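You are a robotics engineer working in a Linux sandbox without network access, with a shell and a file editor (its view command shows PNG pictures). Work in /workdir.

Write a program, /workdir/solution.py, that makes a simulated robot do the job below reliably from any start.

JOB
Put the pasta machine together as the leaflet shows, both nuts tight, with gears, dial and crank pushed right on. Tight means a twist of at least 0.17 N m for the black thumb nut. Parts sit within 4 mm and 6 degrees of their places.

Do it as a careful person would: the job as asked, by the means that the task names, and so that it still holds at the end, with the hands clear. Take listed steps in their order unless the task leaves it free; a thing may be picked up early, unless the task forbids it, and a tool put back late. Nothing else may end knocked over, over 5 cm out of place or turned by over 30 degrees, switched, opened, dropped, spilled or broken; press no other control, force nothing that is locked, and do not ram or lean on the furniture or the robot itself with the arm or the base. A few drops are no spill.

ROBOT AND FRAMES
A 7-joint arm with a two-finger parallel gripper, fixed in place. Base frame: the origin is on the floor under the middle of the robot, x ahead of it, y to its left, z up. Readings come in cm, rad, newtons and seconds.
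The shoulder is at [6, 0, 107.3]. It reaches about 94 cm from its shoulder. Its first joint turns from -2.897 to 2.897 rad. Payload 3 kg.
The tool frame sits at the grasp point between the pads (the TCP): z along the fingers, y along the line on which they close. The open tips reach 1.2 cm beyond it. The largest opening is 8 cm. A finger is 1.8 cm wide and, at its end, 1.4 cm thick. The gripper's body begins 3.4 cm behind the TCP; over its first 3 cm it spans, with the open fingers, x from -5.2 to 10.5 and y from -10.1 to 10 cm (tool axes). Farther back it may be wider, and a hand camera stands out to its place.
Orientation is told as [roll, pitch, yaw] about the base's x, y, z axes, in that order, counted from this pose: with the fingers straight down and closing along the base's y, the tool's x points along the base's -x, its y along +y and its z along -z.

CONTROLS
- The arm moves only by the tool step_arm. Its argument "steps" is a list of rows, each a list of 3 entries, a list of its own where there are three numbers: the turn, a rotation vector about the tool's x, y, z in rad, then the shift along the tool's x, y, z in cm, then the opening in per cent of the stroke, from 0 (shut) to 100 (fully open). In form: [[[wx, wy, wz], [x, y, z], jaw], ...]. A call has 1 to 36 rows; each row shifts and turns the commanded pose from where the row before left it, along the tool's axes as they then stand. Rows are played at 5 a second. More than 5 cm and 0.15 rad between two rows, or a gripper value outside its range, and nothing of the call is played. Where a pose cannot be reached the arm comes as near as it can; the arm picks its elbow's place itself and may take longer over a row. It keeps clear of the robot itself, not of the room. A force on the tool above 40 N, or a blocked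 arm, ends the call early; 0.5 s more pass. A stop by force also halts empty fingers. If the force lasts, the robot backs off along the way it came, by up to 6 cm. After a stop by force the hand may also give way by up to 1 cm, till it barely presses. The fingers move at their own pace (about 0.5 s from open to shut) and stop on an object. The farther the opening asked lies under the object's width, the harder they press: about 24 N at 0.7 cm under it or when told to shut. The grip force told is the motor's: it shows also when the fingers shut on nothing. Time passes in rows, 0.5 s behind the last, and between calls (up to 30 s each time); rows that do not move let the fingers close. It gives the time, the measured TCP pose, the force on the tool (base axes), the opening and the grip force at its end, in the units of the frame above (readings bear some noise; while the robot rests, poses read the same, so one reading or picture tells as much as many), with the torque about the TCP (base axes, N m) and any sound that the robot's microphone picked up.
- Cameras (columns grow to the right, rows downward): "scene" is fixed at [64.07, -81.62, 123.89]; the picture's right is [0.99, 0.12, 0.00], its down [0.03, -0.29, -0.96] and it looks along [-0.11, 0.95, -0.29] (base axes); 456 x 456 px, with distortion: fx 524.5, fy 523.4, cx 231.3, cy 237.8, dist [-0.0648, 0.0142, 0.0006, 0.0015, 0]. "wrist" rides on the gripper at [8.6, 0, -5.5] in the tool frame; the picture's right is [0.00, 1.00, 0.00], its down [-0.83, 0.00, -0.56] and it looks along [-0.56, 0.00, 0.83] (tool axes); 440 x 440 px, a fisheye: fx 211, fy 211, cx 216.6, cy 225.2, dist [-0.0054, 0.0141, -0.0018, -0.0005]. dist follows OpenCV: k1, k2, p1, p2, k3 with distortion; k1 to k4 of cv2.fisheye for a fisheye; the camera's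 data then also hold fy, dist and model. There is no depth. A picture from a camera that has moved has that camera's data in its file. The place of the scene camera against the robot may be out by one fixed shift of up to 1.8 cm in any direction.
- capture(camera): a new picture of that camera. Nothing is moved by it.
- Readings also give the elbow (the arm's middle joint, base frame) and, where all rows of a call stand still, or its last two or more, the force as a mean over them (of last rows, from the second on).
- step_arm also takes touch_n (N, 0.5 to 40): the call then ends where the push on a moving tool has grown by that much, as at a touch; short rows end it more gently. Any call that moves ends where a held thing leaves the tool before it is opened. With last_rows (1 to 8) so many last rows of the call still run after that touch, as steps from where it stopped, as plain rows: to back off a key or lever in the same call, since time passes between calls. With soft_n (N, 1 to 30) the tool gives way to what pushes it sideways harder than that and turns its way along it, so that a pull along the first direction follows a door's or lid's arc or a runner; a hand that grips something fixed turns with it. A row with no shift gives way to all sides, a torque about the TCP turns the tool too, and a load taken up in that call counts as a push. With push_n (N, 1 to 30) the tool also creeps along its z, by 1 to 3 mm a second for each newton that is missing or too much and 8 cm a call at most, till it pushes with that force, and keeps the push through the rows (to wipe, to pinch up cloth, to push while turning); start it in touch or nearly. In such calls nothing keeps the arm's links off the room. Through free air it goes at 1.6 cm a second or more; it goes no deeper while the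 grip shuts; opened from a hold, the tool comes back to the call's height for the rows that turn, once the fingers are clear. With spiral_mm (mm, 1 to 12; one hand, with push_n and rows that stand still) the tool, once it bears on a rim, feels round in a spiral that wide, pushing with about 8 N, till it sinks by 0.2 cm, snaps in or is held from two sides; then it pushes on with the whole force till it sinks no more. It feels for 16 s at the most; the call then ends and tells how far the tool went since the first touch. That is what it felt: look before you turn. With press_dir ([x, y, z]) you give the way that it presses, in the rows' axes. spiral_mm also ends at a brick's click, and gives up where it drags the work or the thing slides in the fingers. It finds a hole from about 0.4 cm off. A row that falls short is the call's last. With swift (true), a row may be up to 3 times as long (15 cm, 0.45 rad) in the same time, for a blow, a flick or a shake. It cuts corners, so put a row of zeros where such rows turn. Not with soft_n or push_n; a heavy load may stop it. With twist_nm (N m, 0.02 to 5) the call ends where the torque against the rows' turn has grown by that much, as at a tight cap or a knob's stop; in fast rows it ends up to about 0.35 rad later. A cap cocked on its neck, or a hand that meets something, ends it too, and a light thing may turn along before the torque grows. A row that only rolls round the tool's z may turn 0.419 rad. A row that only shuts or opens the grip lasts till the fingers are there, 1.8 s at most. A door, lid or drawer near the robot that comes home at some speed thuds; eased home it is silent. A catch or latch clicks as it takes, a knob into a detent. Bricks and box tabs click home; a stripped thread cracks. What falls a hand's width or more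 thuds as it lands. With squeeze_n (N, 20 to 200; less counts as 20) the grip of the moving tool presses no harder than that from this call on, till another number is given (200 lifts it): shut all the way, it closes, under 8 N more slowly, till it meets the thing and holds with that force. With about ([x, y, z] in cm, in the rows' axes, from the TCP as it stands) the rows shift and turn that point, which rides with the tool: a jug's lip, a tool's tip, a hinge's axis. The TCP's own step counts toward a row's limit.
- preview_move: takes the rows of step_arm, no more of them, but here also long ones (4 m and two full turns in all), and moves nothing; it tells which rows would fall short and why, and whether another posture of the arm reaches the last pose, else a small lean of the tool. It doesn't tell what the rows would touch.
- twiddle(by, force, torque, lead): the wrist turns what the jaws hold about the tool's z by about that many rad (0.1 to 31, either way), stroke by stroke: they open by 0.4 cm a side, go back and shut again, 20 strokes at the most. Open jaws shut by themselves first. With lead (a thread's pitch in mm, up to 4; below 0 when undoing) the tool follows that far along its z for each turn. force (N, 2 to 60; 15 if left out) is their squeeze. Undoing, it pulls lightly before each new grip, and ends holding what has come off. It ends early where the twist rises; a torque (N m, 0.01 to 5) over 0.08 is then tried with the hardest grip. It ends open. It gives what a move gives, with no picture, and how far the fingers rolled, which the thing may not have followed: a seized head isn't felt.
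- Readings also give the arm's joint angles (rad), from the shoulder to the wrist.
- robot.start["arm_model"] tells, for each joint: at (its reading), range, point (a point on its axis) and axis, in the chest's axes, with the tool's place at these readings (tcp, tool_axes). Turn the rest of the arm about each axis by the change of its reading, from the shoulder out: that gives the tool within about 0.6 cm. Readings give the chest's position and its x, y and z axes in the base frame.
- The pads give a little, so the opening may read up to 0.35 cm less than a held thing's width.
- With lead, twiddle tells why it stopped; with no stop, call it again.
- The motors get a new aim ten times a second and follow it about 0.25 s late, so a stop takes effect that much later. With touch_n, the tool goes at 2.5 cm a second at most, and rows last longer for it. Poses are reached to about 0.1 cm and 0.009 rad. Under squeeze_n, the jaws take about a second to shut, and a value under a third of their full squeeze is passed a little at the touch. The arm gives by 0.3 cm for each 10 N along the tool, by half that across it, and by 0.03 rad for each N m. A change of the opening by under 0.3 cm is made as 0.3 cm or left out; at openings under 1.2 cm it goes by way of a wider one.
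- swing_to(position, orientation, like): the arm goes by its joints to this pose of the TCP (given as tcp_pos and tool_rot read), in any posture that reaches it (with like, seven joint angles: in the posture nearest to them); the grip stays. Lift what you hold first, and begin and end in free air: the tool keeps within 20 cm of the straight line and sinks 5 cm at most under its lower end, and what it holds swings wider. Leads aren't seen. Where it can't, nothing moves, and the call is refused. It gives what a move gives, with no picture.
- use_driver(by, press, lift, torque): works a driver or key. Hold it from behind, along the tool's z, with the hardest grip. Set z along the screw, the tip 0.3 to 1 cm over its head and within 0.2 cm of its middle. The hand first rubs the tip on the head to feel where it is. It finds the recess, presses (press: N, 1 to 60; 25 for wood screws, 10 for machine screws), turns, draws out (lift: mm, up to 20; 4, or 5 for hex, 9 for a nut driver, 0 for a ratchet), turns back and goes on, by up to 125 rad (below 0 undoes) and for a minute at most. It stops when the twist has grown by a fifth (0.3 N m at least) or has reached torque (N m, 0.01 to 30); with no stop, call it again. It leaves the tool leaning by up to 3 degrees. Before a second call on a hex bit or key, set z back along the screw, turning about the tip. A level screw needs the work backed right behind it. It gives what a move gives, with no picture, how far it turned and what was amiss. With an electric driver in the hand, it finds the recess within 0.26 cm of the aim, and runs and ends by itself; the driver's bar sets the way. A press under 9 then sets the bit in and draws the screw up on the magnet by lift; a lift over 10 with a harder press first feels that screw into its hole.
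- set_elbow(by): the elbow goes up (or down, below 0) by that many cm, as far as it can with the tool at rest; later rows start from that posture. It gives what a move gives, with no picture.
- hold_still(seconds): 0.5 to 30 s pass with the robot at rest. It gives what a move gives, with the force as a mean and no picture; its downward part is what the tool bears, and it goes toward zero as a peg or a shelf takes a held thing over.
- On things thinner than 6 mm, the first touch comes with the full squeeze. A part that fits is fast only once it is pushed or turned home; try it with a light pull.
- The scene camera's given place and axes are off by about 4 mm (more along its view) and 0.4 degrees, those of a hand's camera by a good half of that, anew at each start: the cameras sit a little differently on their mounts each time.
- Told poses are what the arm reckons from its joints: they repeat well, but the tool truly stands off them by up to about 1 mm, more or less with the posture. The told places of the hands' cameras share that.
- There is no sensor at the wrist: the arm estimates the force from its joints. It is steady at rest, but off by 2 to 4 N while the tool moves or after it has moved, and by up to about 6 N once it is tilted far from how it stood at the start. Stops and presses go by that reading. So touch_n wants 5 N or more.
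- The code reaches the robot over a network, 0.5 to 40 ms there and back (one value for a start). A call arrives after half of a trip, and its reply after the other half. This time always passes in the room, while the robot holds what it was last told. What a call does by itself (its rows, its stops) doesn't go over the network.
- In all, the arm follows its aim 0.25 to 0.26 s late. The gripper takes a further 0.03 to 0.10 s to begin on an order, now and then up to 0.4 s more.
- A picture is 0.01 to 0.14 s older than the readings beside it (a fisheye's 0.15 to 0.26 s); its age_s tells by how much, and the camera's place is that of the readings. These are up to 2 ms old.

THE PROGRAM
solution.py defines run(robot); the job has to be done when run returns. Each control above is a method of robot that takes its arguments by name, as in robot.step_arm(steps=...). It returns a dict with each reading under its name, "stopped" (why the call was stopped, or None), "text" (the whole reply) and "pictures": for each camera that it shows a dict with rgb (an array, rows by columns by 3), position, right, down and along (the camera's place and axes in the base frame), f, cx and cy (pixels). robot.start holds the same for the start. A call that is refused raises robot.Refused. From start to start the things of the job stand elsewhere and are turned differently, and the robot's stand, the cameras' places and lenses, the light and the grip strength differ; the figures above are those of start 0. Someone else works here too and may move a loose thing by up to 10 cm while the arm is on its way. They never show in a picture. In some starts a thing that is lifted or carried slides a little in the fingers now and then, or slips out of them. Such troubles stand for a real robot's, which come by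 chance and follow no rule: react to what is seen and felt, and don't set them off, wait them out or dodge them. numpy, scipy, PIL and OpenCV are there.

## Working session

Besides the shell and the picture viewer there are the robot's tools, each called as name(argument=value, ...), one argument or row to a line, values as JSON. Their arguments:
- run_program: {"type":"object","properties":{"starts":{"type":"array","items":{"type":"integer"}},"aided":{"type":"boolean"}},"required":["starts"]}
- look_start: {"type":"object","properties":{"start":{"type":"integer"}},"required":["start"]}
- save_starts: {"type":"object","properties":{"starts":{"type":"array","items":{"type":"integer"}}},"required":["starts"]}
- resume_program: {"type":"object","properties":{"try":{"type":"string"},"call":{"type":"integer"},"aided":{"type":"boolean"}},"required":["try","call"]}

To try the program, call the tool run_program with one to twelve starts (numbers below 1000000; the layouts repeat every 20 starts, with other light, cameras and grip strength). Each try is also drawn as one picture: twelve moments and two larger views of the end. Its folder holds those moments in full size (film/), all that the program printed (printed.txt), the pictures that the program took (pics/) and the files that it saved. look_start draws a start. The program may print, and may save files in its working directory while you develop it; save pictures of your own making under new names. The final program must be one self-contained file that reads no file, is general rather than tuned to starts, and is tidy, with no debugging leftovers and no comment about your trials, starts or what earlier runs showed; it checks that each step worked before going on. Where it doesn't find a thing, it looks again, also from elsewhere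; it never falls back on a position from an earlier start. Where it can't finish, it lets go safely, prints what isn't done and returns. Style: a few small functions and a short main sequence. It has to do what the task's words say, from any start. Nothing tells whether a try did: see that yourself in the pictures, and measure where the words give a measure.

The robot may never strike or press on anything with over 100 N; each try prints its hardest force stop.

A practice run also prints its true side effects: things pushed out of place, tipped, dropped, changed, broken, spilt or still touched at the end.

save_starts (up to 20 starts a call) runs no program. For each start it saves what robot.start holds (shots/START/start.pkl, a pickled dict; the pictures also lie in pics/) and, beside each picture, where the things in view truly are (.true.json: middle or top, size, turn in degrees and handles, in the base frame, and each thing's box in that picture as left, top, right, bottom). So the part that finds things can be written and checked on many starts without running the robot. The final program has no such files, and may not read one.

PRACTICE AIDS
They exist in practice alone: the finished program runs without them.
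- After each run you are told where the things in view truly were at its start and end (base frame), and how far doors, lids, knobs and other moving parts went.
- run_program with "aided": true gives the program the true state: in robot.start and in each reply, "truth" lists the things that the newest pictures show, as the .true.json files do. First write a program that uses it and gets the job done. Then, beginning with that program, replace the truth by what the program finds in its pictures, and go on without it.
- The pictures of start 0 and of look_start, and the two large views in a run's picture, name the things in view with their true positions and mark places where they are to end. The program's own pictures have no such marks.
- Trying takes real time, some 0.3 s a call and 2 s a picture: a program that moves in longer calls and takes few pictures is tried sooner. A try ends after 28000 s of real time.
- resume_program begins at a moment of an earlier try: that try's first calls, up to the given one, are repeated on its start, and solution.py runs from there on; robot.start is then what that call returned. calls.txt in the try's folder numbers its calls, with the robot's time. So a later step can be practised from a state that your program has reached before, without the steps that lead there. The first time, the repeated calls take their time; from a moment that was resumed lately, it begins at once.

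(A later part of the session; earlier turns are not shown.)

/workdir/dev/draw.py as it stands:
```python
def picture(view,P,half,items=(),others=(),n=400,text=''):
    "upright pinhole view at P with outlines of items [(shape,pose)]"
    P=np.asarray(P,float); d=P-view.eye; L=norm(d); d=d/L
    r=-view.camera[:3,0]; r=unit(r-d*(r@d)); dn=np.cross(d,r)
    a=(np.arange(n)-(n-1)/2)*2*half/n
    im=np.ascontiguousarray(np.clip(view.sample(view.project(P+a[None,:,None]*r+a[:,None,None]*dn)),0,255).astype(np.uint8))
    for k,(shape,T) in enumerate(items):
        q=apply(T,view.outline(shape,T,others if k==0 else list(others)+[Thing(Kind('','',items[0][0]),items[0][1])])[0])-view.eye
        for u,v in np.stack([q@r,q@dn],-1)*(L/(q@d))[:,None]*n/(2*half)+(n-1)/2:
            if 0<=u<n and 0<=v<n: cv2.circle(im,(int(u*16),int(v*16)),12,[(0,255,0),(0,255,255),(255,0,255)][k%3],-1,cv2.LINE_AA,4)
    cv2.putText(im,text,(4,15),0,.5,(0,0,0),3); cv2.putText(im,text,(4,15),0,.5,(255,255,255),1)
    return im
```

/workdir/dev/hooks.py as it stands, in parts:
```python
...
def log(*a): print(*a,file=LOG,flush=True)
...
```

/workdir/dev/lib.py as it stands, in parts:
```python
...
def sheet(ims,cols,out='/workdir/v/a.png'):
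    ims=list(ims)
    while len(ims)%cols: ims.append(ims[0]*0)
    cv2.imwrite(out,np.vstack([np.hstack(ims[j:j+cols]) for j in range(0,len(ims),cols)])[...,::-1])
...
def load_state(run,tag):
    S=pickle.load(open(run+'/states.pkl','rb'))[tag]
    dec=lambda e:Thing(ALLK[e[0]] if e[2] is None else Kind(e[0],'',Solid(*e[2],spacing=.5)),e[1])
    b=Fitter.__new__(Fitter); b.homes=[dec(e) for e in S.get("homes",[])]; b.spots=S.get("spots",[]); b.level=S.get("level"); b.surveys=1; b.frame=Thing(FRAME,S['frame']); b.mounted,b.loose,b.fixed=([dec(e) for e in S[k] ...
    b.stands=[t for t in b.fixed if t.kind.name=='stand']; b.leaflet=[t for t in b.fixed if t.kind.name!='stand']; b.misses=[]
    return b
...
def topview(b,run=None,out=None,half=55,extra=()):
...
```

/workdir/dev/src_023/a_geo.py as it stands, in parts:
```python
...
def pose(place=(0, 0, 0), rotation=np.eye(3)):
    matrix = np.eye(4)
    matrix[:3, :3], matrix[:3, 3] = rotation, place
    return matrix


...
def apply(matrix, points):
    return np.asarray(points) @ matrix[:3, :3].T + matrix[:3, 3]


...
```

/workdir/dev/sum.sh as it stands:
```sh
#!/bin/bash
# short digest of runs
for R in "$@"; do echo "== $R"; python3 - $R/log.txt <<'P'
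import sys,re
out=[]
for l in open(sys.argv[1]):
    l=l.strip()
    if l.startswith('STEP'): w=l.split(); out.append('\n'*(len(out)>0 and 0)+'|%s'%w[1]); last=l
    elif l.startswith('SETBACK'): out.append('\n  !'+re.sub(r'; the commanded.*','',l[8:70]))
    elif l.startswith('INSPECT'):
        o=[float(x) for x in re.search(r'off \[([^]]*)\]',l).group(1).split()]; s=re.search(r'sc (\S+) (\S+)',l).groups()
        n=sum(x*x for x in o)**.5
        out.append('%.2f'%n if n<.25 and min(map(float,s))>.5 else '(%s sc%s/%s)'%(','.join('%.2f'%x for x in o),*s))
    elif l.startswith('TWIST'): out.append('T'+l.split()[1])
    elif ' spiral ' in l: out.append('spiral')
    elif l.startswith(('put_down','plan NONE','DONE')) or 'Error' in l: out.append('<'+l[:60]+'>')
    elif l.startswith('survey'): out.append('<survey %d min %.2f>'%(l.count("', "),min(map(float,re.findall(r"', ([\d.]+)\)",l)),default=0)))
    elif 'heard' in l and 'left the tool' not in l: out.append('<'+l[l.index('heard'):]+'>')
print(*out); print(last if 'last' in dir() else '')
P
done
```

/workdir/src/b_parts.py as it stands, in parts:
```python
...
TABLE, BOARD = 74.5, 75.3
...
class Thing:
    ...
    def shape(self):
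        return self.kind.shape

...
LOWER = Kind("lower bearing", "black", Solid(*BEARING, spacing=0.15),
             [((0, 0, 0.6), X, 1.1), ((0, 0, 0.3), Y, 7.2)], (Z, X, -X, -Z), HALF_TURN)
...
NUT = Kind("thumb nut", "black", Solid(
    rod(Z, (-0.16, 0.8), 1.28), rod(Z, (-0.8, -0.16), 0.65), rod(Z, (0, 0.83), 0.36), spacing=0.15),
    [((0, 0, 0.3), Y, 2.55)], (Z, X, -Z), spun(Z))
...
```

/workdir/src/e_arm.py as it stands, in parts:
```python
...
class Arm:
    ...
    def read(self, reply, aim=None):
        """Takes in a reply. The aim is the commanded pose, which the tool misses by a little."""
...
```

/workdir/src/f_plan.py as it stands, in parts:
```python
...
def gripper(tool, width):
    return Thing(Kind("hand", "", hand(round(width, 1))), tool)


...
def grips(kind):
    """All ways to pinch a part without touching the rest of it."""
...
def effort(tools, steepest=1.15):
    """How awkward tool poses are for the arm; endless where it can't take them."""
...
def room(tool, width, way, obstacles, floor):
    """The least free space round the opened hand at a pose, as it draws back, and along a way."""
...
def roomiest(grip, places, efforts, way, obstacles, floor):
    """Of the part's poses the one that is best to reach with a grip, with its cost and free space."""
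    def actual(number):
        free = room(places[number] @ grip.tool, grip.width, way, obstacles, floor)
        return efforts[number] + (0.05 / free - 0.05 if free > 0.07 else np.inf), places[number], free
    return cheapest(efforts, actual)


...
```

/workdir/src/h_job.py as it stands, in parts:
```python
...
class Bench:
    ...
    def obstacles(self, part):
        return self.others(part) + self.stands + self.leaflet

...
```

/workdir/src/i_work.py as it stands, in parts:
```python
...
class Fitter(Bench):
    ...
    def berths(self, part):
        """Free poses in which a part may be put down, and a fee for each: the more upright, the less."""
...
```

```bash
cd /workdir; dev/sum.sh runs/026* | sed 's/\(<plan NONE [a-z ]*> \)\+/<pN> /g' | cut -c1-600
```

```text
== runs/026_start26
<survey 17 min 0.66> |0 (0.06,-3.59,-1.13 sc0.29/0.80) 
  !the flour catcher is not seated (0.05,-3.59,-1.12 sc0.26/0.80) 
  !the flour catcher has moved (0.03,-3.55,-0.76 sc0.24/0.81) 
  !the flour catcher is not seated (0.06,-3.56,-1.11 sc0.28/0.79) 
  !something is in the way 
  !something is in the way <AssertionError>
STEP 0 flour catcher real 459 cpu 172
== runs/026_start28
<survey 17 min 0.70> |0 (0.03,-3.50,0.05 sc0.69/0.66) 0.19 |1 spiral 0.13 |2 spiral 0.14 |3 
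  !the lower bearing has moved spiral spiral spiral 
  !the lower bearing does not go in <put_down [25.83 78.92 76.61] up [-0.01  0.    1.  ]> <pN> <put_down [48.66 21.61 75.73] up [0. 0. 1.]> spiral spiral 0.09 |4 spiral 0.12 |5 0.05 |6 0.11 |7 0.04 |8 0.07 |9 
  !the frame is not where it was <put_down [66.64 18.53 76.39] up [ 0. -0.  1.]> 0.06 |10 <pN> (0.01,0.00,0.64 sc0.76/0.81) T0.03 T0.04 T0.26 T0.28 T0.44 Textra T0.34 T0.41 0.07 |11 <pN> <put_down [48.66 21.61 75.78] up [1. 0. 0.]> <pN> <put_down [64.68  0.31 75.9 ] up [-1.    0.06 -0.04]> <pN> <put_down [48.64 21.61 75.79] up [-0.99 -0.12  0.01]> <pN> <put_down [64.84  0.14 75.76] up [ 1.   -0.01 -0.02]> 
  !the thumb nut can't be gripped as it lies <pN> <put_down [48.48 21.85 75.77] up [-1.    0.09  0.01]> <pN> <put_down [64.84  0.14 75.76] up [-1.    0.01 -0.02]> <pN> <put_down [48.48 21.85 75.77] up [-1.    0.09  0.01]> <pN> <put_down [64.84  0.14 75.76] up [-1.    0.01 -0.02]> 
  !the thumb nut can't be gripped as it lies <pN> <put_down [48.48 21.96 75.8 ] up [ 1.   -0.09  0.01]> <pN> <put_down [64.84  0.14 75.76] up [-1.    0.01 -0.02]> <pN> <put_down [48.26 22.   75.82] up [-1.    0.07  0.01]> <pN> <put_down [64.84  0.14 75.76] up [-1.    0.01 -0.02]> 
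  !the thumb nut can't be gripped as it lies <pN> <put_down [48.26 22.   75.82] up [ 1.   -0.07  0.01]> <pN> <put_down [64.62  0.22 75.81] up [-1.    0.07 -0.01]> <pN> <put_down [48.17 22.06 75.8 ] up [ 1.   -0.01  0.01]> <pN> <put_down [64.62  0.22 75.81] up [-1.    0.07 -0.01]> 
  !the thumb nut can't be gripped as it lies <pN> <put_down [48.17 22.06 75.8 ] up [ 1.   -0.01  0.01]> <pN> <put_down [64.62  0.22 75.81] up [ 1.   -0.07 -0.01]> <pN> <put_down [48.17 22.06 75.8 ] up [ 1.   -0.01  0.01]> <pN> <put_down [64.62  0.22 75.81] up [ 1.   -0.07 -0.01]> 
  !the thumb nut can't be gripped as it lies <AssertionError>
STEP 11 thumb nut real 1961 cpu 211
== runs/026_start31
<survey 17 min 0.82> |0 (-0.09,-3.44,-0.24 sc0.78/0.85) 0.08 |1 spiral (0.54,-0.01,0.20 sc0.85/0.88) 
  !the wiper is not seated (0.55,0.01,0.16 sc0.81/0.84) (0.57,-0.00,0.17 sc0.86/0.83) 0.09 |2 0.05 |3 <pN> spiral 0.05 |4 <pN> <put_down [54.42 26.34 75.32] up [-1.  0.  0.]> <pN> <put_down [16.04 37.88 75.43] up [-1.   -0.01  0.03]> <pN> <put_down [54.54 26.33 75.36] up [-1.   -0.    0.02]> <pN> <put_down [16.17 37.88 75.43] up [-1.   -0.01  0.04]> 
  !the lower bearing can't be gripped as it lies <pN> <put_down [54.54 26.33 75.36] up [1.   0.   0.02]> <pN> <put_down [16.28 37.8  75.44] up [1.   0.01 0.05]> <pN> <put_down [54.54 26.33 75.36] up [1.   0.   0.02]> <pN> <put_down [16.28 37.8  75.44] up [1.   0.01 0.05]> 
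  !the lower bearing can't be gripped as it lies <pN> <put_down [54.54 26.33 75.36] up [1.   0.   0.02]> <pN> <put_down [16.28 37.8  75.44] up [1.   0.01 0.05]> <pN> <put_down [54.54 26.33 75.36] up [-1.   -0.    0.02]> <pN> <put_down [16.28 37.8  75.44] up [1.   0.01 0.05]> 
  !the lower bearing can't be gripped as it lies <pN> <put_down [54.54 26.33 75.36] up [-1.   -0.    0.02]> <pN> <put_down [16.28 37.8  75.44] up [-1.   -0.01  0.05]> <pN> <put_down [54.67 26.28 75.37] up [-1.   -0.01  0.02]> <pN> <put_down [16.28 37.8  75.44] up [-1.   -0.01  0.05]> 
  !the lower bearing can't be gripped as it lies <pN> <put_down [54.67 26.28 75.37] up [1.   0.01 0.02]> <pN> <put_down [16.28 37.8  75.44] up [1.   0.01 0.05]> <pN> <put_down [54.67 26.28 75.37] up [1.   0.01 0.02]> <pN> <put_down [16.28 37.8  75.44] up [-1.   -0.01  0.05]> 
  !the lower bearing can't be gripped as it lies <AssertionError>
STEP 4 lower bearing real 770 cpu 135
== runs/026_start39
<survey 17 min 0.60> |0 (-0.08,-3.47,0.59 sc0.61/0.72) 0.13 |1 0.09 |2 0.07 |3 0.11 |4 spiral 0.13 |5 0.07 |6 0.10 |7 0.12 |8 0.11 |9 0.07 |10 <pN> (0.01,-0.04,0.63 sc0.62/0.65) T0.12 T-0.14 T0.35 Textra T0.07 T0.13 T0.13 T0.24 T0.26 T0.38 0.06 |11 <pN> <put_down [13.06 42.36 75.78] up [1. 0. 0.]> <pN> 
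  !the thumb nut is not in the fingers <pN> (0.61,2.09,-2.03 sc0.24/0.75) <pN> 
  !something is in the way <survey 6 min 0.61> <pN> <put_down [45.6   4.17 75.76] up [ 0.99  0.08 -0.08]> <pN> <put_down [13.1  42.52 75.71] up [-1.   -0.02  0.03]> 
  !the thumb nut has moved (0.78,2.65,-1.56 sc0.32/0.72) <pN> 
  !the thumb nut can't be gripped as it lies <AssertionError>
STEP 11 thumb nut real 1699 cpu 229
== runs/026_start45
<survey 17 min 0.72> |0 (0.02,-3.57,0.11 sc0.76/0.89) 0.11 |1 0.16 |2 spiral 0.13 |3 
  !stopped in row 7: the held thing left the tool <pN> 
  !the lower bearing can't be gripped as it lies <pN> (0.11,-0.01,-0.02 sc0.32/0.82) |4 <pN> 
  !the lower bearing can't be gripped as it lies <pN> 
  !the lower bearing can't be gripped as it lies <survey 12 min 0.65> 0.06 |5 (-0.12,0.10,0.04 sc0.47/0.89) |6 0.14 |7 <pN> 0.09 |8 <pN> 
  !the upper bearing can't be gripped as it lies <pN> 
  !the upper bearing can't be gripped as it lies <survey 9 min 0.84> 0.03 |9 0.05 |10 spiral (0.01,-0.01,0.56 sc0.75/0.82) T-0.01 T0.04 T0.21 T0.08 T0.26 0.02 |11 (-0.04,-0.04,0.61 sc0.86/0.88) T-0.05 T0.06 T-0.03 T0.30 Textra T0.08 T0.15 0.05 |12 spiral spiral 0.12 |13 
  !something is in the way <heard: thud, thud q [ 0.2   0.55  0.14  1.71  0.11  1.44 -1.69]> <pN> 
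  !the gear is not where it was spiral spiral 0.16 |14 <survey 3 min 0.57> <pN> 
  !the gear can't be gripped as it lies <pN> 
  !the gear can't be gripped as it lies <survey 3 min 0.56> <pN> 
  !the gear can't be gripped as it lies <pN> 
  !the gear can't be gripped as it lies <pN> 
  !the gear can't be gripped as it lies <AssertionError>
STEP 14 gear real 3912 cpu 1771
== runs/026_start61
<survey 17 min 0.80> |0 spiral (0.03,-3.60,0.16 sc0.65/0.91) 0.20 |1 0.05 |2 0.03 |3 spiral 0.02 |4 0.03 |5 0.11 |6 0.06 |7 
  !the upper bearing has moved 0.09 |8 0.06 |9 0.07 |10 <pN> spiral (0.02,-0.02,0.55 sc0.84/0.89) T-0.04 T-0.13 T-0.11 T-0.06 T0.19 T0.17 T0.06 T0.07 T0.14 T0.22 0.11 |11 <pN> <put_down [50.48 -3.71 75.78] up [1. 0. 0.]> <pN> <put_down [  0.55 -41.84  75.76] up [ 1.   -0.09 -0.03]> <pN> <put_down [50.54 -3.63 76.57] up [ 1.   -0.    0.01]> <pN> <put_down [  0.46 -41.97  75.75] up [-1.    0.03 -0.02]> 
  !the thumb nut can't be gripped as it lies <pN> <put_down [50.41 -3.57 76.59] up [-1.    0.06  0.01]> <pN> <put_down [  0.12 -42.21  75.79] up [ 1.    0.02 -0.02]> <pN> <put_down [50.41 -3.57 76.59] up [-1.    0.06  0.01]> <pN> <put_down [  0.12 -42.21  75.79] up [ 1.    0.02 -0.02]> 
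  !the thumb nut can't be gripped as it lies <pN> <put_down [50.41 -3.57 76.59] up [-1.    0.06  0.01]> <pN> <put_down [  0.12 -42.21  75.79] up [-1.   -0.02 -0.02]> <pN> <put_down [50.32 -3.44 76.56] up [-1.    0.07  0.02]> <pN> <put_down [  0.12 -42.21  75.79] up [-1.   -0.02 -0.02]> 
  !the thumb nut can't be gripped as it lies <pN> <put_down [50.41 -3.57 76.59] up [ 1.   -0.06  0.01]> <pN> <put_down [  0.12 -42.21  75.79] up [ 1.    0.02 -0.02]> <pN> <put_down [50.41 -3.57 76.59] up [ 1.   -0.06  0.01]> <pN> <put_down [  0.12 -42.21  75.79] up [ 1.    0.02 -0.02]> 
  !the thumb nut can't be gripped as it lies <pN> <put_down [50.1  -3.43 76.6 ] up [-1.    0.06  0.02]> <pN> <put_down [  0.12 -42.21  75.79] up [-1.   -0.02 -0.02]> <pN> <put_down [50.1  -3.43 76.6 ] up [-1.    0.06  0.02]> <pN> <put_down [  0.02 -42.24  75.79] up [-1.   -0.01 -0.02]> 
  !the thumb nut can't be gripped as it lies <AssertionError>
STEP 11 thumb nut real 1696 cpu 187
```

```bash
cd /workdir; cat > dev/t15.py <<'P'
exec(open('/workdir/dev/lib.py').read())
for run,tag,kind in (('runs/026_start28',11,NUT),('runs/026_start31',4,LOWER)):
    b=load_state(run,tag); p=[t for t in b.loose if t.kind is kind][0]; print(p.place,p.pose[:3,:3].round(2).tolist(),'bottom',p.bottom,np.array(b.spots).round().tolist())
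    ends,fees=b.berths(p); print(len(ends),np.unique(np.round(fees,1),return_counts=True))
    G=grips(kind); held=np.array([g.tool for g in G])[:,None]; starts=p.pose@np.array(kind.twins); up=np.array([e for e,f in zip(ends,fees) if f<1])
    ta=effort(starts@held); le=effort(up@held); floor=min(BOARD,p.bottom)
    for i,g in enumerate(G):
        if ta[i].min()<9 and le[i].min()<9:
            t=roomiest(g,starts,ta[i],3*Z,b.obstacles(p),floor); l=roomiest(g,up,le[i],3*Z,b.obstacles(p),TABLE)
            print(i,g.width,g.tool[:3,2].round(2),g.tool[:3,3].round(2),'%.2f %.2f | %.2f %.2f'%(ta[i].min(),le[i].min(),t[0],l[0]))
P
python3 dev/t15.py | head -70
```

```text
[64.631  0.314 75.854] [[0.02, -0.79, -0.62], [0.02, 0.62, -0.79], [1.0, 0.0, 0.02]] bottom 74.57016653181712 [[49.0, 22.0, 74.0], [27.0, 44.0, 74.0], [42.0, 25.0, 74.0], [37.0, 31.0, 74.0], [32.0, 49.0, 74.0]]
144 (array([0.1, 0.5, 3.6, 6.8]), array([24, 40, 40, 40]))
48 2.55 [ 0.87  0.   -0.5 ] [-0.26  0.    0.45] 1.39 0.95 | inf inf
49 2.55 [ 0.87  0.   -0.5 ] [-0.52  0.    0.6 ] 1.39 0.95 | inf inf
50 2.55 [ 0.87  0.   -0.5 ] [-0.69  0.    0.7 ] 1.39 0.95 | inf inf
51 2.55 [ 0.87  0.   -0.5 ] [-0.26  0.    0.45] 0.25 1.01 | inf inf
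52 2.55 [ 0.87  0.   -0.5 ] [-0.52  0.    0.6 ] 0.25 1.01 | 0.49 inf
53 2.55 [ 0.87  0.   -0.5 ] [-0.69  0.    0.7 ] 0.25 1.01 | 0.34 inf
54 2.55 [ 0.71  0.   -0.71] [-0.21  0.    0.51] 1.28 0.51 | inf inf
55 2.55 [ 0.71  0.   -0.71] [-0.42  0.    0.72] 1.28 0.51 | inf inf
56 2.55 [ 0.71  0.   -0.71] [-0.57  0.    0.87] 1.28 0.51 | inf inf
57 2.55 [ 0.71  0.   -0.71] [-0.21  0.    0.51] 0.58 0.54 | inf 0.59
58 2.55 [ 0.71  0.   -0.71] [-0.42  0.    0.72] 0.58 0.54 | inf 0.56
59 2.55 [ 0.71  0.   -0.71] [-0.57  0.    0.87] 0.58 0.54 | inf 0.54
60 2.55 [ 0.5   0.   -0.87] [-0.15  0.    0.56] 1.46 0.21 | inf 0.23
61 2.55 [ 0.5   0.   -0.87] [-0.3   0.    0.82] 1.46 0.21 | inf 0.21
62 2.55 [ 0.5   0.   -0.87] [-0.4   0.    0.99] 1.46 0.21 | inf 0.21
63 2.55 [ 0.5   0.   -0.87] [-0.15  0.    0.56] 1.05 0.21 | inf 0.24
64 2.55 [ 0.5   0.   -0.87] [-0.3   0.    0.82] 1.05 0.21 | inf 0.22
65 2.55 [ 0.5   0.   -0.87] [-0.4   0.    0.99] 1.05 0.21 | inf 0.21
84 2.55 [-0.5   0.   -0.87] [0.15 0.   0.56] 1.05 0.21 | inf 0.24
85 2.55 [-0.5   0.   -0.87] [0.3  0.   0.82] 1.05 0.21 | inf 0.22
86 2.55 [-0.5   0.   -0.87] [0.4  0.   0.99] 1.05 0.21 | inf 0.21
87 2.55 [-0.5   0.   -0.87] [0.15 0.   0.56] 1.46 0.21 | inf 0.23
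88 2.55 [-0.5   0.   -0.87] [0.3  0.   0.82] 1.46 0.21 | inf 0.21
89 2.55 [-0.5   0.   -0.87] [0.4  0.   0.99] 1.46 0.21 | inf 0.21
90 2.55 [-0.71  0.   -0.71] [0.21 0.   0.51] 0.58 0.54 | inf 0.59
91 2.55 [-0.71  0.   -0.71] [0.42 0.   0.72] 0.58 0.54 | inf 0.56
92 2.55 [-0.71  0.   -0.71] [0.57 0.   0.87] 0.58 0.54 | inf 0.54
93 2.55 [-0.71  0.   -0.71] [0.21 0.   0.51] 1.28 0.51 | inf inf
94 2.55 [-0.71  0.   -0.71] [0.42 0.   0.72] 1.28 0.51 | inf inf
95 2.55 [-0.71  0.   -0.71] [0.57 0.   0.87] 1.28 0.51 | inf inf
96 2.55 [-0.87  0.   -0.5 ] [0.26 0.   0.45] 0.25 1.01 | inf inf
97 2.55 [-0.87  0.   -0.5 ] [0.52 0.   0.6 ] 0.25 1.01 | 0.49 inf
98 2.55 [-0.87  0.   -0.5 ] [0.69 0.   0.7 ] 0.25 1.01 | 0.34 inf
99 2.55 [-0.87  0.   -0.5 ] [0.26 0.   0.45] 1.39 0.95 | inf inf
100 2.55 [-0.87  0.   -0.5 ] [0.52 0.   0.6 ] 1.39 0.95 | inf inf
101 2.55 [-0.87  0.   -0.5 ] [0.69 0.   0.7 ] 1.39 0.95 | inf inf
[15.969 37.832 75.34 ] [[-0.01, -0.77, 0.64], [0.01, -0.64, -0.77], [1.0, -0.0, 0.01]] bottom 74.49912825820296 [[54.0, 26.0, 74.0], [44.0, 8.0, 74.0], [49.0, 31.0, 74.0], [61.0, 28.0, 74.0], [38.0, 14.0, 74.0]]
162 (array([0. , 0.5, 3.6, 6.8]), array([ 2, 40, 80, 40]))
179 7.2 [ 0.87  0.   -0.5 ] [-0.26  0.    0.45] 0.30 1.09 | inf inf
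180 7.2 [ 0.87  0.   -0.5 ] [-0.52  0.    0.6 ] 0.30 1.09 | inf inf
181 7.2 [ 0.87  0.   -0.5 ] [-0.69  0.    0.7 ] 0.30 1.09 | inf inf
185 7.2 [ 0.71  0.   -0.71] [-0.21  0.    0.51] 0.67 0.62 | inf 0.71
186 7.2 [ 0.71  0.   -0.71] [-0.42  0.    0.72] 0.68 0.62 | inf 0.65
187 7.2 [ 0.71  0.   -0.71] [-0.57  0.    0.87] 0.68 0.62 | inf 0.64
191 7.2 [ 0.5   0.   -0.87] [-0.15  0.    0.56] 1.18 0.27 | inf 0.29
192 7.2 [ 0.5   0.   -0.87] [-0.3   0.    0.82] 1.18 0.27 | inf 0.27
193 7.2 [ 0.5   0.   -0.87] [-0.4   0.    0.99] 1.19 0.27 | inf 0.27
212 7.2 [-0.5   0.   -0.87] [0.15 0.   0.56] 1.18 0.27 | inf 0.29
213 7.2 [-0.5   0.   -0.87] [0.3  0.   0.82] 1.18 0.27 | inf 0.27
214 7.2 [-0.5   0.   -0.87] [0.4  0.   0.99] 1.19 0.27 | inf 0.27
218 7.2 [-0.71  0.   -0.71] [0.21 0.   0.51] 0.67 0.62 | inf 0.71
219 7.2 [-0.71  0.   -0.71] [0.42 0.   0.72] 0.68 0.62 | inf 0.65
220 7.2 [-0.71  0.   -0.71] [0.57 0.   0.87] 0.68 0.62 | inf 0.64
224 7.2 [-0.87  0.   -0.5 ] [0.26 0.   0.45] 0.30 1.09 | inf inf
225 7.2 [-0.87  0.   -0.5 ] [0.52 0.   0.6 ] 0.30 1.09 | inf inf
226 7.2 [-0.87  0.   -0.5 ] [0.69 0.   0.7 ] 0.30 1.09 | inf inf
```

```bash
cd /workdir; cat > dev/t15.py <<'P'
exec(open('/workdir/dev/lib.py').read())
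b=load_state('runs/026_start28',11); p=[t for t in b.loose if t.kind is NUT][0]
G=grips(NUT); starts=p.pose@np.array(NUT.twins)
for i in (59,92):
    g=G[i]; e=effort(starts@g.tool)
    for k in np.argsort(e)[:3]:
        T=starts[k]@g.tool; print(i,e[k],T[:3,2],T[:3,1],'floor %.2f'%room(T,g.width,3*Z,[],p.bottom),[(o.kind.name,round(r,2)) for o in b.obstacles(p) if (r:=room(T,g.width,3*Z,[o],0))<.5 and r<room(T,g.width,3*Z,[],0)])
        H=gripper(T,g.width+.6); h=apply(T,H.shape.corners)[:,2]; print(H.shape.corners[np.argsort(h)[:6]].tolist(),np.sort(h)[:6])
P
python3 dev/t15.py; grep -n "" runs/026_start26/log.txt | sed -n 16,45p | cut -c1-170
```

```text
59 0.5807532698430518 [ 0.425  0.544 -0.723] [-0.786  0.618  0.003] floor -2.71 []
[[10.5, -1.4, -4.7], [10.5, 1.4, -4.7], [7.7, -1.4, -4.7], [7.7, 1.4, -4.7], [0.9, -2.9000000000000004, 1.2], [0.9, -1.55, 1.2]] [72.586 72.594 74.519 74.527 74.942 74.946]
59 0.6330672921935476 [ 0.569  0.431 -0.7  ] [-0.764  0.592 -0.256] floor -2.95 []
[[10.5, 1.4, -4.7], [10.5, -1.4, -4.7], [7.7, 1.4, -4.7], [0.9, 2.9000000000000004, 1.2], [0.9, 1.55, 1.2], [10.5, 1.4, -8.0]] [72.349 73.066 74.216 74.238 74.583 74.659]
59 0.6352823531238692 [ 0.281  0.658 -0.699] [-0.755  0.601  0.261] floor -2.95 []
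[[10.5, -1.4, -4.7], [10.5, 1.4, -4.7], [7.7, -1.4, -4.7], [0.9, -2.9000000000000004, 1.2], [0.9, -1.55, 1.2], [10.5, -1.4, -8.0]] [72.347 73.079 74.211 74.224 74.577 74.653]
92 0.5807532698430522 [ 0.425  0.544 -0.723] [-0.786  0.618  0.003] floor -2.71 []
[[10.5, -1.4, -4.7], [10.5, 1.4, -4.7], [7.7, -1.4, -4.7], [7.7, 1.4, -4.7], [0.9, -2.9000000000000004, 1.2], [0.9, -1.55, 1.2]] [72.586 72.594 74.519 74.527 74.942 74.946]
92 0.6330672921935482 [ 0.569  0.431 -0.7  ] [-0.764  0.592 -0.256] floor -2.95 []
[[10.5, 1.4, -4.7], [10.5, -1.4, -4.7], [7.7, 1.4, -4.7], [0.9, 2.9000000000000004, 1.2], [0.9, 1.55, 1.2], [10.5, 1.4, -8.0]] [72.349 73.066 74.216 74.238 74.583 74.659]
92 0.6352823531238696 [ 0.281  0.658 -0.699] [-0.755  0.601  0.261] floor -2.95 []
[[10.5, -1.4, -4.7], [10.5, 1.4, -4.7], [7.7, -1.4, -4.7], [0.9, -2.9000000000000004, 1.2], [0.9, -1.55, 1.2], [10.5, -1.4, -8.0]] [72.347 73.079 74.211 74.224 74.577 74.653]
16:   30 t77 13  [52.15 14.2  97.09] F [ 0.2 -1.3 -0.5] w 8.0 0.0  q [ 0.57 -0.05 -0.27  2.41 -0.02  0.78 -0.16]
17: survey [('flour', 0.81), ('cover', 0.85), ('rolle', 0.88), ('rolle', 0.87), ('hoppe', 0.66), ('dial', 0.94), ('crank', 0.82), ('wiper', 0.77), ('wiper', 0.77), ('gear
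18:CHECKPOINT 0 32
19:STEP 0 flour catcher real 459 cpu 172
20: plan flour catcher w 0.15 tcp in part [ 3.2  -4.92  1.55] picktilt 0 room 0.51 lean [-0.  0.] cam [1. 0.] end [-0.  -3.6  1.2]
21:   33 t112 16  [63.11 47.14 91.58] F [-1.1  0.8 -0.7] w 8.0 0.1  q [ 0.76  0.77 -0.1   1.33  0.09  1.05 -0.13]
22:   35 t114 7  [54.02 56.37 91.55] F [-0.2 -0.3 -1.3] w 8.0 0.1  q [ 0.94  0.77 -0.1   1.33  0.09  1.05  0.04]
23: locate flour catcher [60.82 54.52 75.29] sc 0.52 tilt 0.0
24: plan flour catcher w 0.15 tcp in part [ 3.2  -4.92  1.55] picktilt 0 room 0.47 lean [-0.  0.] cam [1. 0.] end [-0.  -3.6  1.2]
25:   37 t148 18  [59.61 48.9  90.95] F [-2.   1.5 -1.1] w 1.01 0.1  q [ 0.61  0.73  0.18  1.42 -0.14  1.   -1.54]
26:   38 t153 13 8 [59.6  48.87 80.78] F [-2.2  1.6  1. ] w 1.01 0.1  q [ 0.62  0.89  0.14  1.42 -0.15  0.84 -1.54]
27:   40 t155 6 8 [59.67 48.83 77.53] F [ 0.   0.4 -0.1] w 1.01 0.0  q [ 0.63  0.95  0.14  1.39 -0.16  0.81 -1.53]
28:   41 t156 3 8 [59.64 48.84 76.76] F [-0.4 -0.1  0.2] w 1.01 0.0  q [ 0.63  0.97  0.14  1.38 -0.16  0.8  -1.53]
29:   42 t158 5  [59.63 48.83 76.76] F [-0.8  0.1  0.6] w 0.0 16.5  q [ 0.64  0.96  0.13  1.39 -0.17  0.79 -1.52]
30:   43 t160 6 25 [59.69 48.88 79.79] F [-1.8  0.1 -2.6] w 0.0 16.6  q [ 0.63  0.91  0.14  1.41 -0.16  0.83 -1.52]
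31:   44 t164 13  [46.56 31.28 91.25] F [ 0.4  1.7 -1.2] w 0.0 16.4  q [ 0.53  0.14  0.13  2.35 -0.04  0.65 -1.36]
32:   45 t168 10 8 [46.55 31.28 83.65] F [-1.3  0.1  1.3] w 0.0 17.1  q [ 0.53  0.32  0.12  2.36 -0.09  0.47 -1.32]
33: track flour catcher [ 0.08 -3.6   7.66] [ 0.1 -0.2 -0.2] hold [-3.19 -4.92  1.53] frame [52.58 38.01 74.51] sc 0.16 0.74
34:   47 t170 5 8 [46.54 31.32 81.36] F [-1.6 -0.4 -0.6] w 0.0 17.0  q [ 0.53  0.38  0.11  2.35 -0.11  0.43 -1.32]
35: track flour catcher [-0.03 -3.63  5.33] [-0.  -0.2  0.3] hold [-3.19 -4.92  1.54] frame [52.57 38.01 74.51] sc 0.12 0.77
36:   49 t171 3 8 [46.63 31.32 81.34] F [-1.5  0.5 -0.4] w 0.0 16.6  q [ 0.53  0.38  0.11  2.34 -0.11  0.43 -1.32]
37:   50 t176 21 8 [46.58 31.29 76.85] F [ 0.  -0.2  0.5] w 0.0 16.8  q [ 0.57  0.5   0.07  2.32 -0.12  0.33 -1.31]
38: lacking -0.37
39: lacking -0.37
40:   51 t178 5  [46.58 31.28 76.85] F [-0.3  0.7  0.3] w 0.82 0.1  q [ 0.56  0.5   0.08  2.32 -0.11  0.33 -1.32]
41:   52 t180 6 8 [46.59 31.26 80.85] F [ 0.2  0.9 -2.1] w 0.82 0.1  q [ 0.53  0.39  0.11  2.35 -0.1   0.41 -1.33]
42:   53 t185 19  [49.63 36.52 91.55] F [-1.3 -1.1 -2. ] w 8.0 0.1  q [ 0.68  0.27  0.02  2.15 -0.    0.72  0.22]
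43:   55 t187 9  [63.94 34.86 91.46] F [-1.5  0.7 -1.5] w 8.0 0.1  q [ 0.59  0.56 -0.06  1.69  0.04  0.89  0.03]
44: INSPECT flour catcher off [ 0.06 -3.59 -1.13] [-0.  -0.1  0. ] sc 0.29 0.80 [52.55 38.03 74.51] TRUE frame [52.6, 38.1] -62.0 | 
45: SETBACK the flour catcher is not seated
```

```bash
cd /workdir; python3 - <<'P'
import re,glob,collections,numpy as np
S=collections.defaultdict(list)
for f in glob.glob('runs/02[0-6]*/log.txt'):
    for l in open(f):
        m=re.match(r' (track|INSPECT|locate) ([a-z ]+?) (off )?\[.*?sc (\S+)',l)
        if m: S[m[1],m[2]].append(float(m[4]))
for k in sorted(S): a=np.sort(S[k]); print(k,len(a),a[:6],np.median(a))
P
grep -h -A8 "plan flour catcher" runs/02[0-6]*/log.txt | grep "plan flour" | cut -c1-90 | sort | uniq -c; python3 - <<'P'
exec(open('/workdir/dev/lib.py').read())
ims=[]
for run in ('runs/026_start26','runs/026_start45'):
    b=load_state(run,0); im=topview(b,run,half=60); ims.append(cv2.resize(im,None,fx=1.4,fy=1.4))
sheet(ims,2)
P
```

```text
('INSPECT', 'cover') 5 [0.78 0.83 0.88 0.89 0.9 ] 0.88
('INSPECT', 'crank') 2 [0.84 0.87] 0.855
('INSPECT', 'dial') 2 [0.63 0.71] 0.6699999999999999
('INSPECT', 'flour catcher') 24 [0.24 0.26 0.28 0.29 0.58 0.58] 0.685
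('INSPECT', 'gear') 5 [0.58 0.66 0.66 0.73 0.79] 0.66
('INSPECT', 'hopper') 2 [0.64 0.75] 0.6950000000000001
('INSPECT', 'lower bearing') 17 [0.32 0.65 0.76 0.78 0.8  0.8 ] 0.84
('INSPECT', 'roller') 15 [0.47 0.55 0.57 0.59 0.6  0.61] 0.64
('INSPECT', 'thumb nut') 15 [0.24 0.32 0.62 0.67 0.75 0.76] 0.81
('INSPECT', 'upper bearing') 13 [0.82 0.83 0.87 0.87 0.87 0.88] 0.89
('INSPECT', 'wiper') 25 [0.65 0.67 0.69 0.73 0.73 0.74] 0.79
('locate', 'cover') 5 [0.83 0.97 0.97 0.98 1.04] 0.97
('locate', 'flour catcher') 10 [0.46 0.52 0.53 0.57 0.63 0.75] 0.69
('locate', 'gear') 7 [0.58 0.6  0.61 0.63 0.67 0.9 ] 0.63
('locate', 'hopper') 1 [0.77] 0.77
('locate', 'lower bearing') 36 [0.7  0.76 0.78 0.78 0.81 0.83] 0.855
('locate', 'roller') 8 [0.71 0.77 0.85 0.89 0.91 0.92] 0.9
('locate', 'thumb nut') 52 [0.6  0.61 0.61 0.66 0.68 0.7 ] 0.76
('locate', 'upper bearing') 11 [0.7  0.73 0.75 0.75 0.82 0.84] 0.84
('locate', 'wiper') 10 [0.72 0.81 0.83 0.84 0.85 0.91] 0.88
('track', 'cover') 11 [0.56 0.64 0.72 0.73 0.74 0.76] 0.76
('track', 'crank') 2 [0.73 0.78] 0.755
('track', 'dial') 5 [0.   0.69 0.71 0.8  0.8 ] 0.71
('track', 'flour catcher') 26 [0.12 0.14 0.15 0.16 0.46 0.48] 0.67
('track', 'gear') 19 [0.43 0.43 0.45 0.46 0.46 0.48] 0.49
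('track', 'hopper') 6 [0.52 0.52 0.7  0.72 0.74 0.77] 0.71
('track', 'lower bearing') 44 [0.16 0.25 0.44 0.56 0.59 0.61] 0.815
('track', 'roller') 30 [0.43 0.48 0.52 0.58 0.58 0.61] 0.675
('track', 'thumb nut') 16 [0.55 0.57 0.58 0.61 0.61 0.62] 0.665
('track', 'upper bearing') 26 [0.65 0.67 0.69 0.71 0.73 0.73] 0.815
('track', 'wiper') 44 [0.56 0.56 0.57 0.58 0.61 0.63] 0.7
      1  plan flour catcher w 0.15 tcp in part [ 3.2  -4.92  1.55] picktilt 0 room 0.47 lean [-0. 
      1  plan flour catcher w 0.15 tcp in part [ 3.2  -4.92  1.55] picktilt 0 room 0.51 lean [-0. 
      1  plan flour catcher w 0.15 tcp in part [ 3.2  -4.92  1.55] picktilt 0 room 0.52 lean [-0. 
      2  plan flour catcher w 0.15 tcp in part [ 3.2  -4.92  1.85] picktilt 0 room 0.76 lean [-0. 
      1  plan flour catcher w 0.15 tcp in part [ 3.2  -4.92  1.85] picktilt 0 room 0.77 lean [-0. 
      1  plan flour catcher w 0.15 tcp in part [ 3.2  -4.92  1.85] picktilt 1 room 0.74 lean [-0. 
      1  plan flour catcher w 0.15 tcp in part [ 3.2  -4.92  1.85] picktilt 1 room 0.75 lean [-0. 
      1  plan flour catcher w 0.15 tcp in part [ 3.2  -4.92  1.85] picktilt 2 room 0.41 lean [-0. 
      1  plan flour catcher w 0.15 tcp in part [ 3.2  -4.92  1.85] picktilt 3 room 0.73 lean [-0. 
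      1  plan flour catcher w 0.15 tcp in part [ 3.2  -4.92  1.85] picktilt 3 room 1.00 lean [-0. 
      1  plan flour catcher w 0.15 tcp in part [ 3.2  -4.92  1.85] picktilt 4 room 1.00 lean [-0. 
      1  plan flour catcher w 0.15 tcp in part [-3.2  -4.92  1.55] picktilt 0 room 0.46 lean [-0. 
      2  plan flour catcher w 0.15 tcp in part [-3.2  -4.92  1.55] picktilt 0 room 0.48 lean [-0. 
      1  plan flour catcher w 0.15 tcp in part [-3.2  -4.92  1.55] picktilt 0 room 0.49 lean [-0. 
      1  plan flour catcher w 0.15 tcp in part [-3.2  -4.92  1.55] picktilt 0 room 0.53 lean [-0. 
      1  plan flour catcher w 0.15 tcp in part [-3.2  -4.92  1.55] picktilt 1 room 0.35 lean [-0. 
      1  plan flour catcher w 0.75 tcp in part [-0.   -5.22  1.8 ] picktilt 0 room 0.25 lean [-0. 
      1  plan flour catcher w 0.75 tcp in part [-0.   -5.22  1.8 ] picktilt 0 room 0.41 lean [-0. 
      1  plan flour catcher w 0.75 tcp in part [-0.   -5.22  1.8 ] picktilt 0 room 0.43 lean [-0. 
      1  plan flour catcher w 0.75 tcp in part [-0.   -5.22  1.8 ] picktilt 1 room 0.79 lean [-0. 
      1  plan flour catcher w 0.75 tcp in part [-0.   -5.22  1.8 ] picktilt 1 room 0.80 lean [-0. 
      1  plan flour catcher w 0.75 tcp in part [-0.   -5.22  1.8 ] picktilt 1 room 0.82 lean [-0. 
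      1  plan flour catcher w 0.75 tcp in part [-0.   -5.22  1.8 ] picktilt 1 room 0.88 lean [-0. 
      1  plan flour catcher w 0.75 tcp in part [-0.   -5.22  1.8 ] picktilt 2 room 1.00 lean [-0. 
      1  plan flour catcher w 0.75 tcp in part [-0.   -5.22  2.1 ] picktilt 0 room 0.28 lean [-0. 
      1  plan flour catcher w 0.75 tcp in part [-0.   -5.22  2.1 ] picktilt 1 room 1.00 lean [-0. 
      1  plan flour catcher w 0.75 tcp in part [-0.08 -5.22  1.79] picktilt 15 room 0.55 lean [-15
      1  plan flour catcher w 0.75 tcp in part [-0.16 -5.22  2.08] picktilt 15 room 0.77 lean [-15
```

View /workdir/v/a.png

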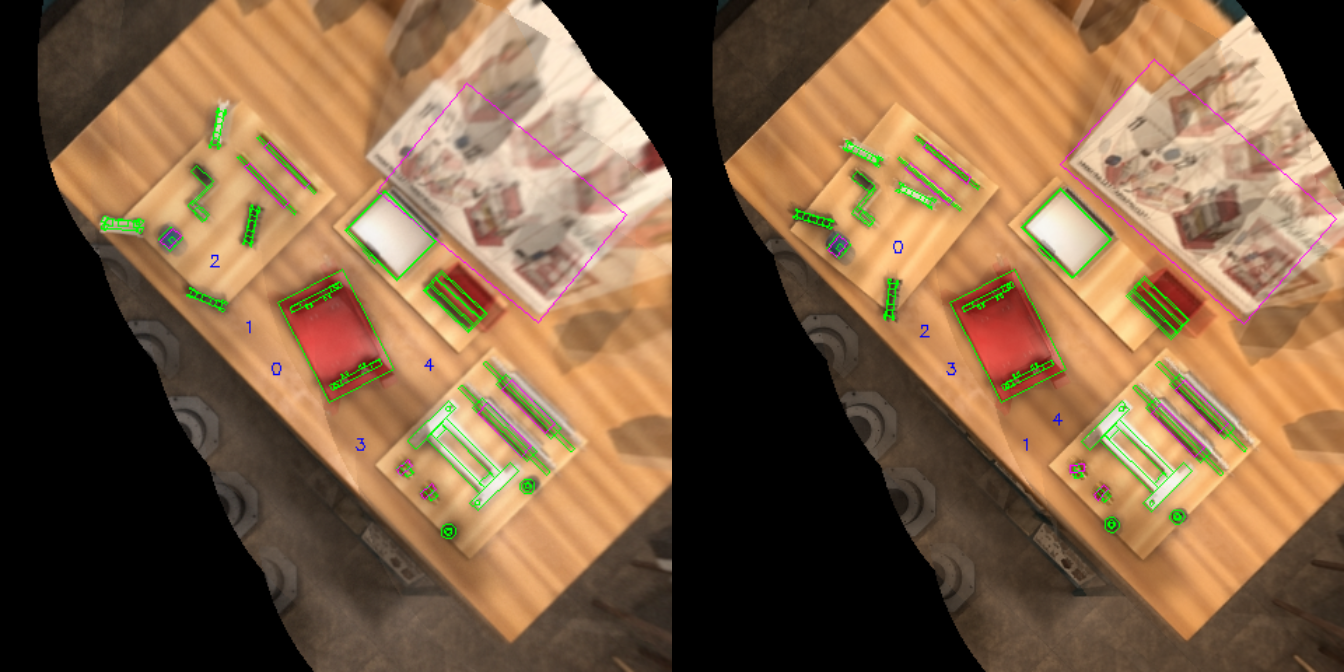

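```bash
cd /workdir; show(){ awk "/^STEP $2 /{f=1} f{print}" runs/$1/log.txt | head -$3 | sed 's/ q \[.*//; s/stopped in row/stop/; s/the force on the tool changed by as much.*/touch/' | cut -c1-150; }; show 026_start28 3 34; echo; show 026_start45 13 16; echo; grep -h "track dial" runs/02*/log.txt | cut -c1-150; grep -B7 "SETBACK the frame is not" runs/026_start28/log.txt | cut -c1-140
```

```text
STEP 3 lower bearing real 603 cpu 131
 plan lower bearing w 1.1 tcp in part [-0.   0.   0.9] picktilt 1 room 1.00 lean [-0.  0.] cam [-0.  1.] end [-7.8  -0.    6.25]
 plan lower bearing w 1.1 tcp in part [ 0.   -0.08  0.89] picktilt 15 room 0.90 lean [  0. -15.] cam [ 0. -1.] end [-7.8  -0.    6.25]
   119 t284 14  [29.   46.09 91.49] F [ 0.4 -0.9  0.7] w 7.99 0.1 
   121 t286 4  [28.99 46.06 95.82] F [-1.2 -0.1  0.6] w 7.99 0.0 
   122 t288 swing_to [28.99 46.07 95.81] [28.99 46.06 95.82] None
   123 t291 12  [18.94 60.08 91.51] F [-0.8 -1.5 -1.4] w 7.99 0.1 
 locate lower bearing [23.89 52.54 76.68] sc 0.81 tilt 0.0
 plan lower bearing w 1.1 tcp in part [-0.   0.   0.9] picktilt 0 room 1.00 lean [-0.  0.] cam [-0.  1.] end [-7.8  -0.    6.25]
   125 t301 24  [23.84 52.43 90.86] F [-0.2  0.4 -0.6] w 3.07 0.0 
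   126 t306 12 8 [23.77 52.49 81.44] F [ 0.8 -0.1  0. ] w 3.07 0.0 
 SETBACK the lower bearing has moved
   128 t307 5  [23.77 52.48 81.44] F [ 0.9 -0.1  0. ] w 3.77 0.1 
   129 t310 7 8 [23.81 52.47 85.47] F [ 1.2 -0.8 -0.2] w 3.77 0.0 
   130 t316 27  [43.85 36.41 91.38] F [ 0.3 -0.6 -0.2] w 7.99 0.0 
   132 t318 8  [56.75 42.81 91.4 ] F [ 0.4 -1.  -0.1] w 7.99 0.0 
 plan lower bearing w 1.1 tcp in part [-0.   0.   0.9] picktilt 0 room 1.00 lean [-0. -0.] cam [-0.  1.] end [-7.8   0.    6.25]
 plan lower bearing w 1.1 tcp in part [ 0.   -0.08  0.89] picktilt 15 room 0.90 lean [  0. -15.] cam [ 0. -1.] end [-7.8   0.    6.25]
   134 t322 15  [30.32 69.8  91.46] F [-0.2 -0.5 -0.1] w 7.99 0.1 
   136 t324 7  [18.01 72.9  91.46] F [-0.7 -1.1  0.2] w 7.99 0.1 
 locate lower bearing [25.83 78.86 76.65] sc 0.89 tilt 1.0
 plan lower bearing w 1.1 tcp in part [ 0.   -0.08  0.89] picktilt 15 room 0.89 lean [  0. -15.] cam [ 0. -1.] end [-7.8   0.    6.25]
   138 t332 15  [24.63 78.26 91.12] F [ 0.7 -1.7  0.3] w 2.92 0.1 
   139 t337 12 8 [24.66 78.24 81.29] F [-0.4  0.1 -0.2] w 2.92 0.0 
   141 t339 6 8 [25.48 78.74 78.18] F [1.2 0.4 0. ] w 2.92 0.2 
   142 t340 3 8 [25.62 78.87 77.38] F [ 0.2 -0.1  1.2] w 2.92 0.1 
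   143 t342 5  [25.62 78.87 77.38] F [ 0.3 -0.1  1.2] w 1.07 42.9 
   144 t344 6 25 [25.66 78.85 80.38] F [-0.2 -0.4 -0.1] w 1.07 43.3 
   145 t350 27  [38.77 43.2  91.79] F [ 0.  -0.9  0. ] w 1.07 43.2 
   146 t352 5 8 [38.78 43.18 89.08] F [ 0.4 -1.6  0.4] w 1.07 42.8 
 track lower bearing [-7.81  0.05 13.84] [-0.  -0.1  0.1] hold [0.05 0.02 0.81] frame [45.65 39.42 74.52] sc 0.82 0.91
   148 t354 5 8 [38.77 43.13 86.8 ] F [0.3 0.2 0.6] w 1.07 43.4 
 track lower bearing [-7.79  0.01 11.56] [0.3 0.1 0.1] hold [0.04 0.03 0.8 ] frame [45.66 39.42 74.52] sc 0.84 0.85
   150 t356 3 8 [38.77 43.14 86.8 ] F [0.3 0.3 0.6] w 1.07 42.2 

STEP 13 gear real 3751 cpu 1740
 plan gear w 1.5 tcp in part [1.41 0.   0.58] picktilt 15 room 0.48 lean [15. 29.] cam [ 1. -0.] end [9.55 1.35 7.42]
 plan gear w 1.5 tcp in part [1.41 0.   0.58] picktilt 15 room 0.35 lean [15. 29.] cam [ 1. -0.] end [9.55 1.35 7.42]
   702 t1563 14  [58.19  2.61 91.32] F [ 1.4 -0.7  0.8] w 7.99 0.0 
   704 t1566 11  [65.49 18.15 91.46] F [ 0.1 -0.7  0.3] w 7.99 0.0 
 locate gear [61.18 10.1  76.92] sc 0.90 tilt 0.0
 plan gear w 1.5 tcp in part [1.41 0.   0.58] picktilt 15 room 0.33 lean [15. 29.] cam [ 1. -0.] end [9.55 1.35 7.42]
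   706 t1576 24  [63.    8.49 91.55] F [1.1 0.2 0.7] w 2.16 0.0 
   707 t1581 13 8 [62.98  8.45 81.32] F [ 0.3 -1.2  2.4] w 2.16 0.0 
   709 t1583 6 8 [62.38  9.1  78.32] F [ 1.6 -1.4  1.5] w 2.16 0.1 
   710 t1584 3 8 [62.17  9.21 77.52] F [ 1.7 -0.9  1.6] w 2.16 0.1 
   711 t1586 5  [62.17  9.21 77.52] F [ 1.8 -0.2  1.9] w 1.49 29.1 
   712 t1588 6 25 [62.16  9.27 80.49] F [ 1.6 -0.9 -0.9] w 1.49 29.2 
   713 t1592 16  [57.3  20.72 93.54] F [ 2.2 -1.5 -0.7] w 1.49 28.7 
   714 t1594 14 8 [57.32 20.72 90.15] F [ 1.7 -0.2  0.7] w 0.0 20.2 stop 4: the held thing left the tool; the commanded pose is  heard: thud
 SETBACK something is in the way

 track dial [-15.25   1.36   7.38] [0.2 0.  0.1] hold [0.08 0.01 0.3 ] frame [36.95 32.33 74.52] sc 0.71 0.46
 track dial [-12.87   1.27   7.39] [ 0.2  1.  -0.5] hold [0.05 0.01 0.27] frame [36.88 32.3  74.52] sc 0.69 0.46
 track dial [-9.91  1.31  7.41] [0.  0.5 1.2] hold [0.05 0.01 0.27] frame [36.94 32.34 74.52] sc 0.00 0.65
 track dial [-15.33   1.28   7.42] [ 0.3  2.7 -1.5] hold [0.03 0.01 0.86] frame [36.92 32.32 74.52] sc 0.80 0.64
 track dial [-12.92   1.34   7.42] [0.  0.2 0.3] hold [0.02 0.01 0.87] frame [36.9  32.3  74.52] sc 0.80 0.56
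   369 t863 6 8 [66.49 18.44 77.68] F [ 0.2 -0.3  1.3] w 6.18 0.1  q [ 0.92  0.86 -0.66  1.82  0.76  0.73  0.66]
   370 t864 3 8 [66.47 18.42 76.88] F [-0.6 -0.8  1.4] w 6.18 0.0  q [ 0.91  0.88 -0.65  1.81  0.77  0.72  0.66]
   371 t866 5  [66.48 18.42 76.89] F [-0.4 -1.2  1. ] w 5.14 42.8  q [ 0.91  0.88 -0.65  1.81  0.77  0.72  0.66]
   372 t868 6 25 [66.58 18.44 79.81] F [ 0.1 -0.1 -0.7] w 5.14 43.4  q [ 0.93  0.82 -0.68  1.83  0.73  0.76  0.68]
   373 t872 17  [45.58 39.23 90.88] F [ 0.  -0.7 -1.3] w 5.14 42.9  q [ 1.6   0.38 -0.83  2.17  0.41  0.75  1.01]
 track cover [-0.48  0.06 15.94] [-0.1  0.2 -0.1] hold [-0.04  0.04  0.5 ] frame [46.11 38.96 74.52] sc 0.83 0.77
   375 t874 6 8 [46.   38.95 87.65] F [-0.1  0.1 -1.3] w 5.14 43.1  q [ 1.54  0.45 -0.77  2.17  0.49  0.7   0.96]
 SETBACK the frame is not where it was
```

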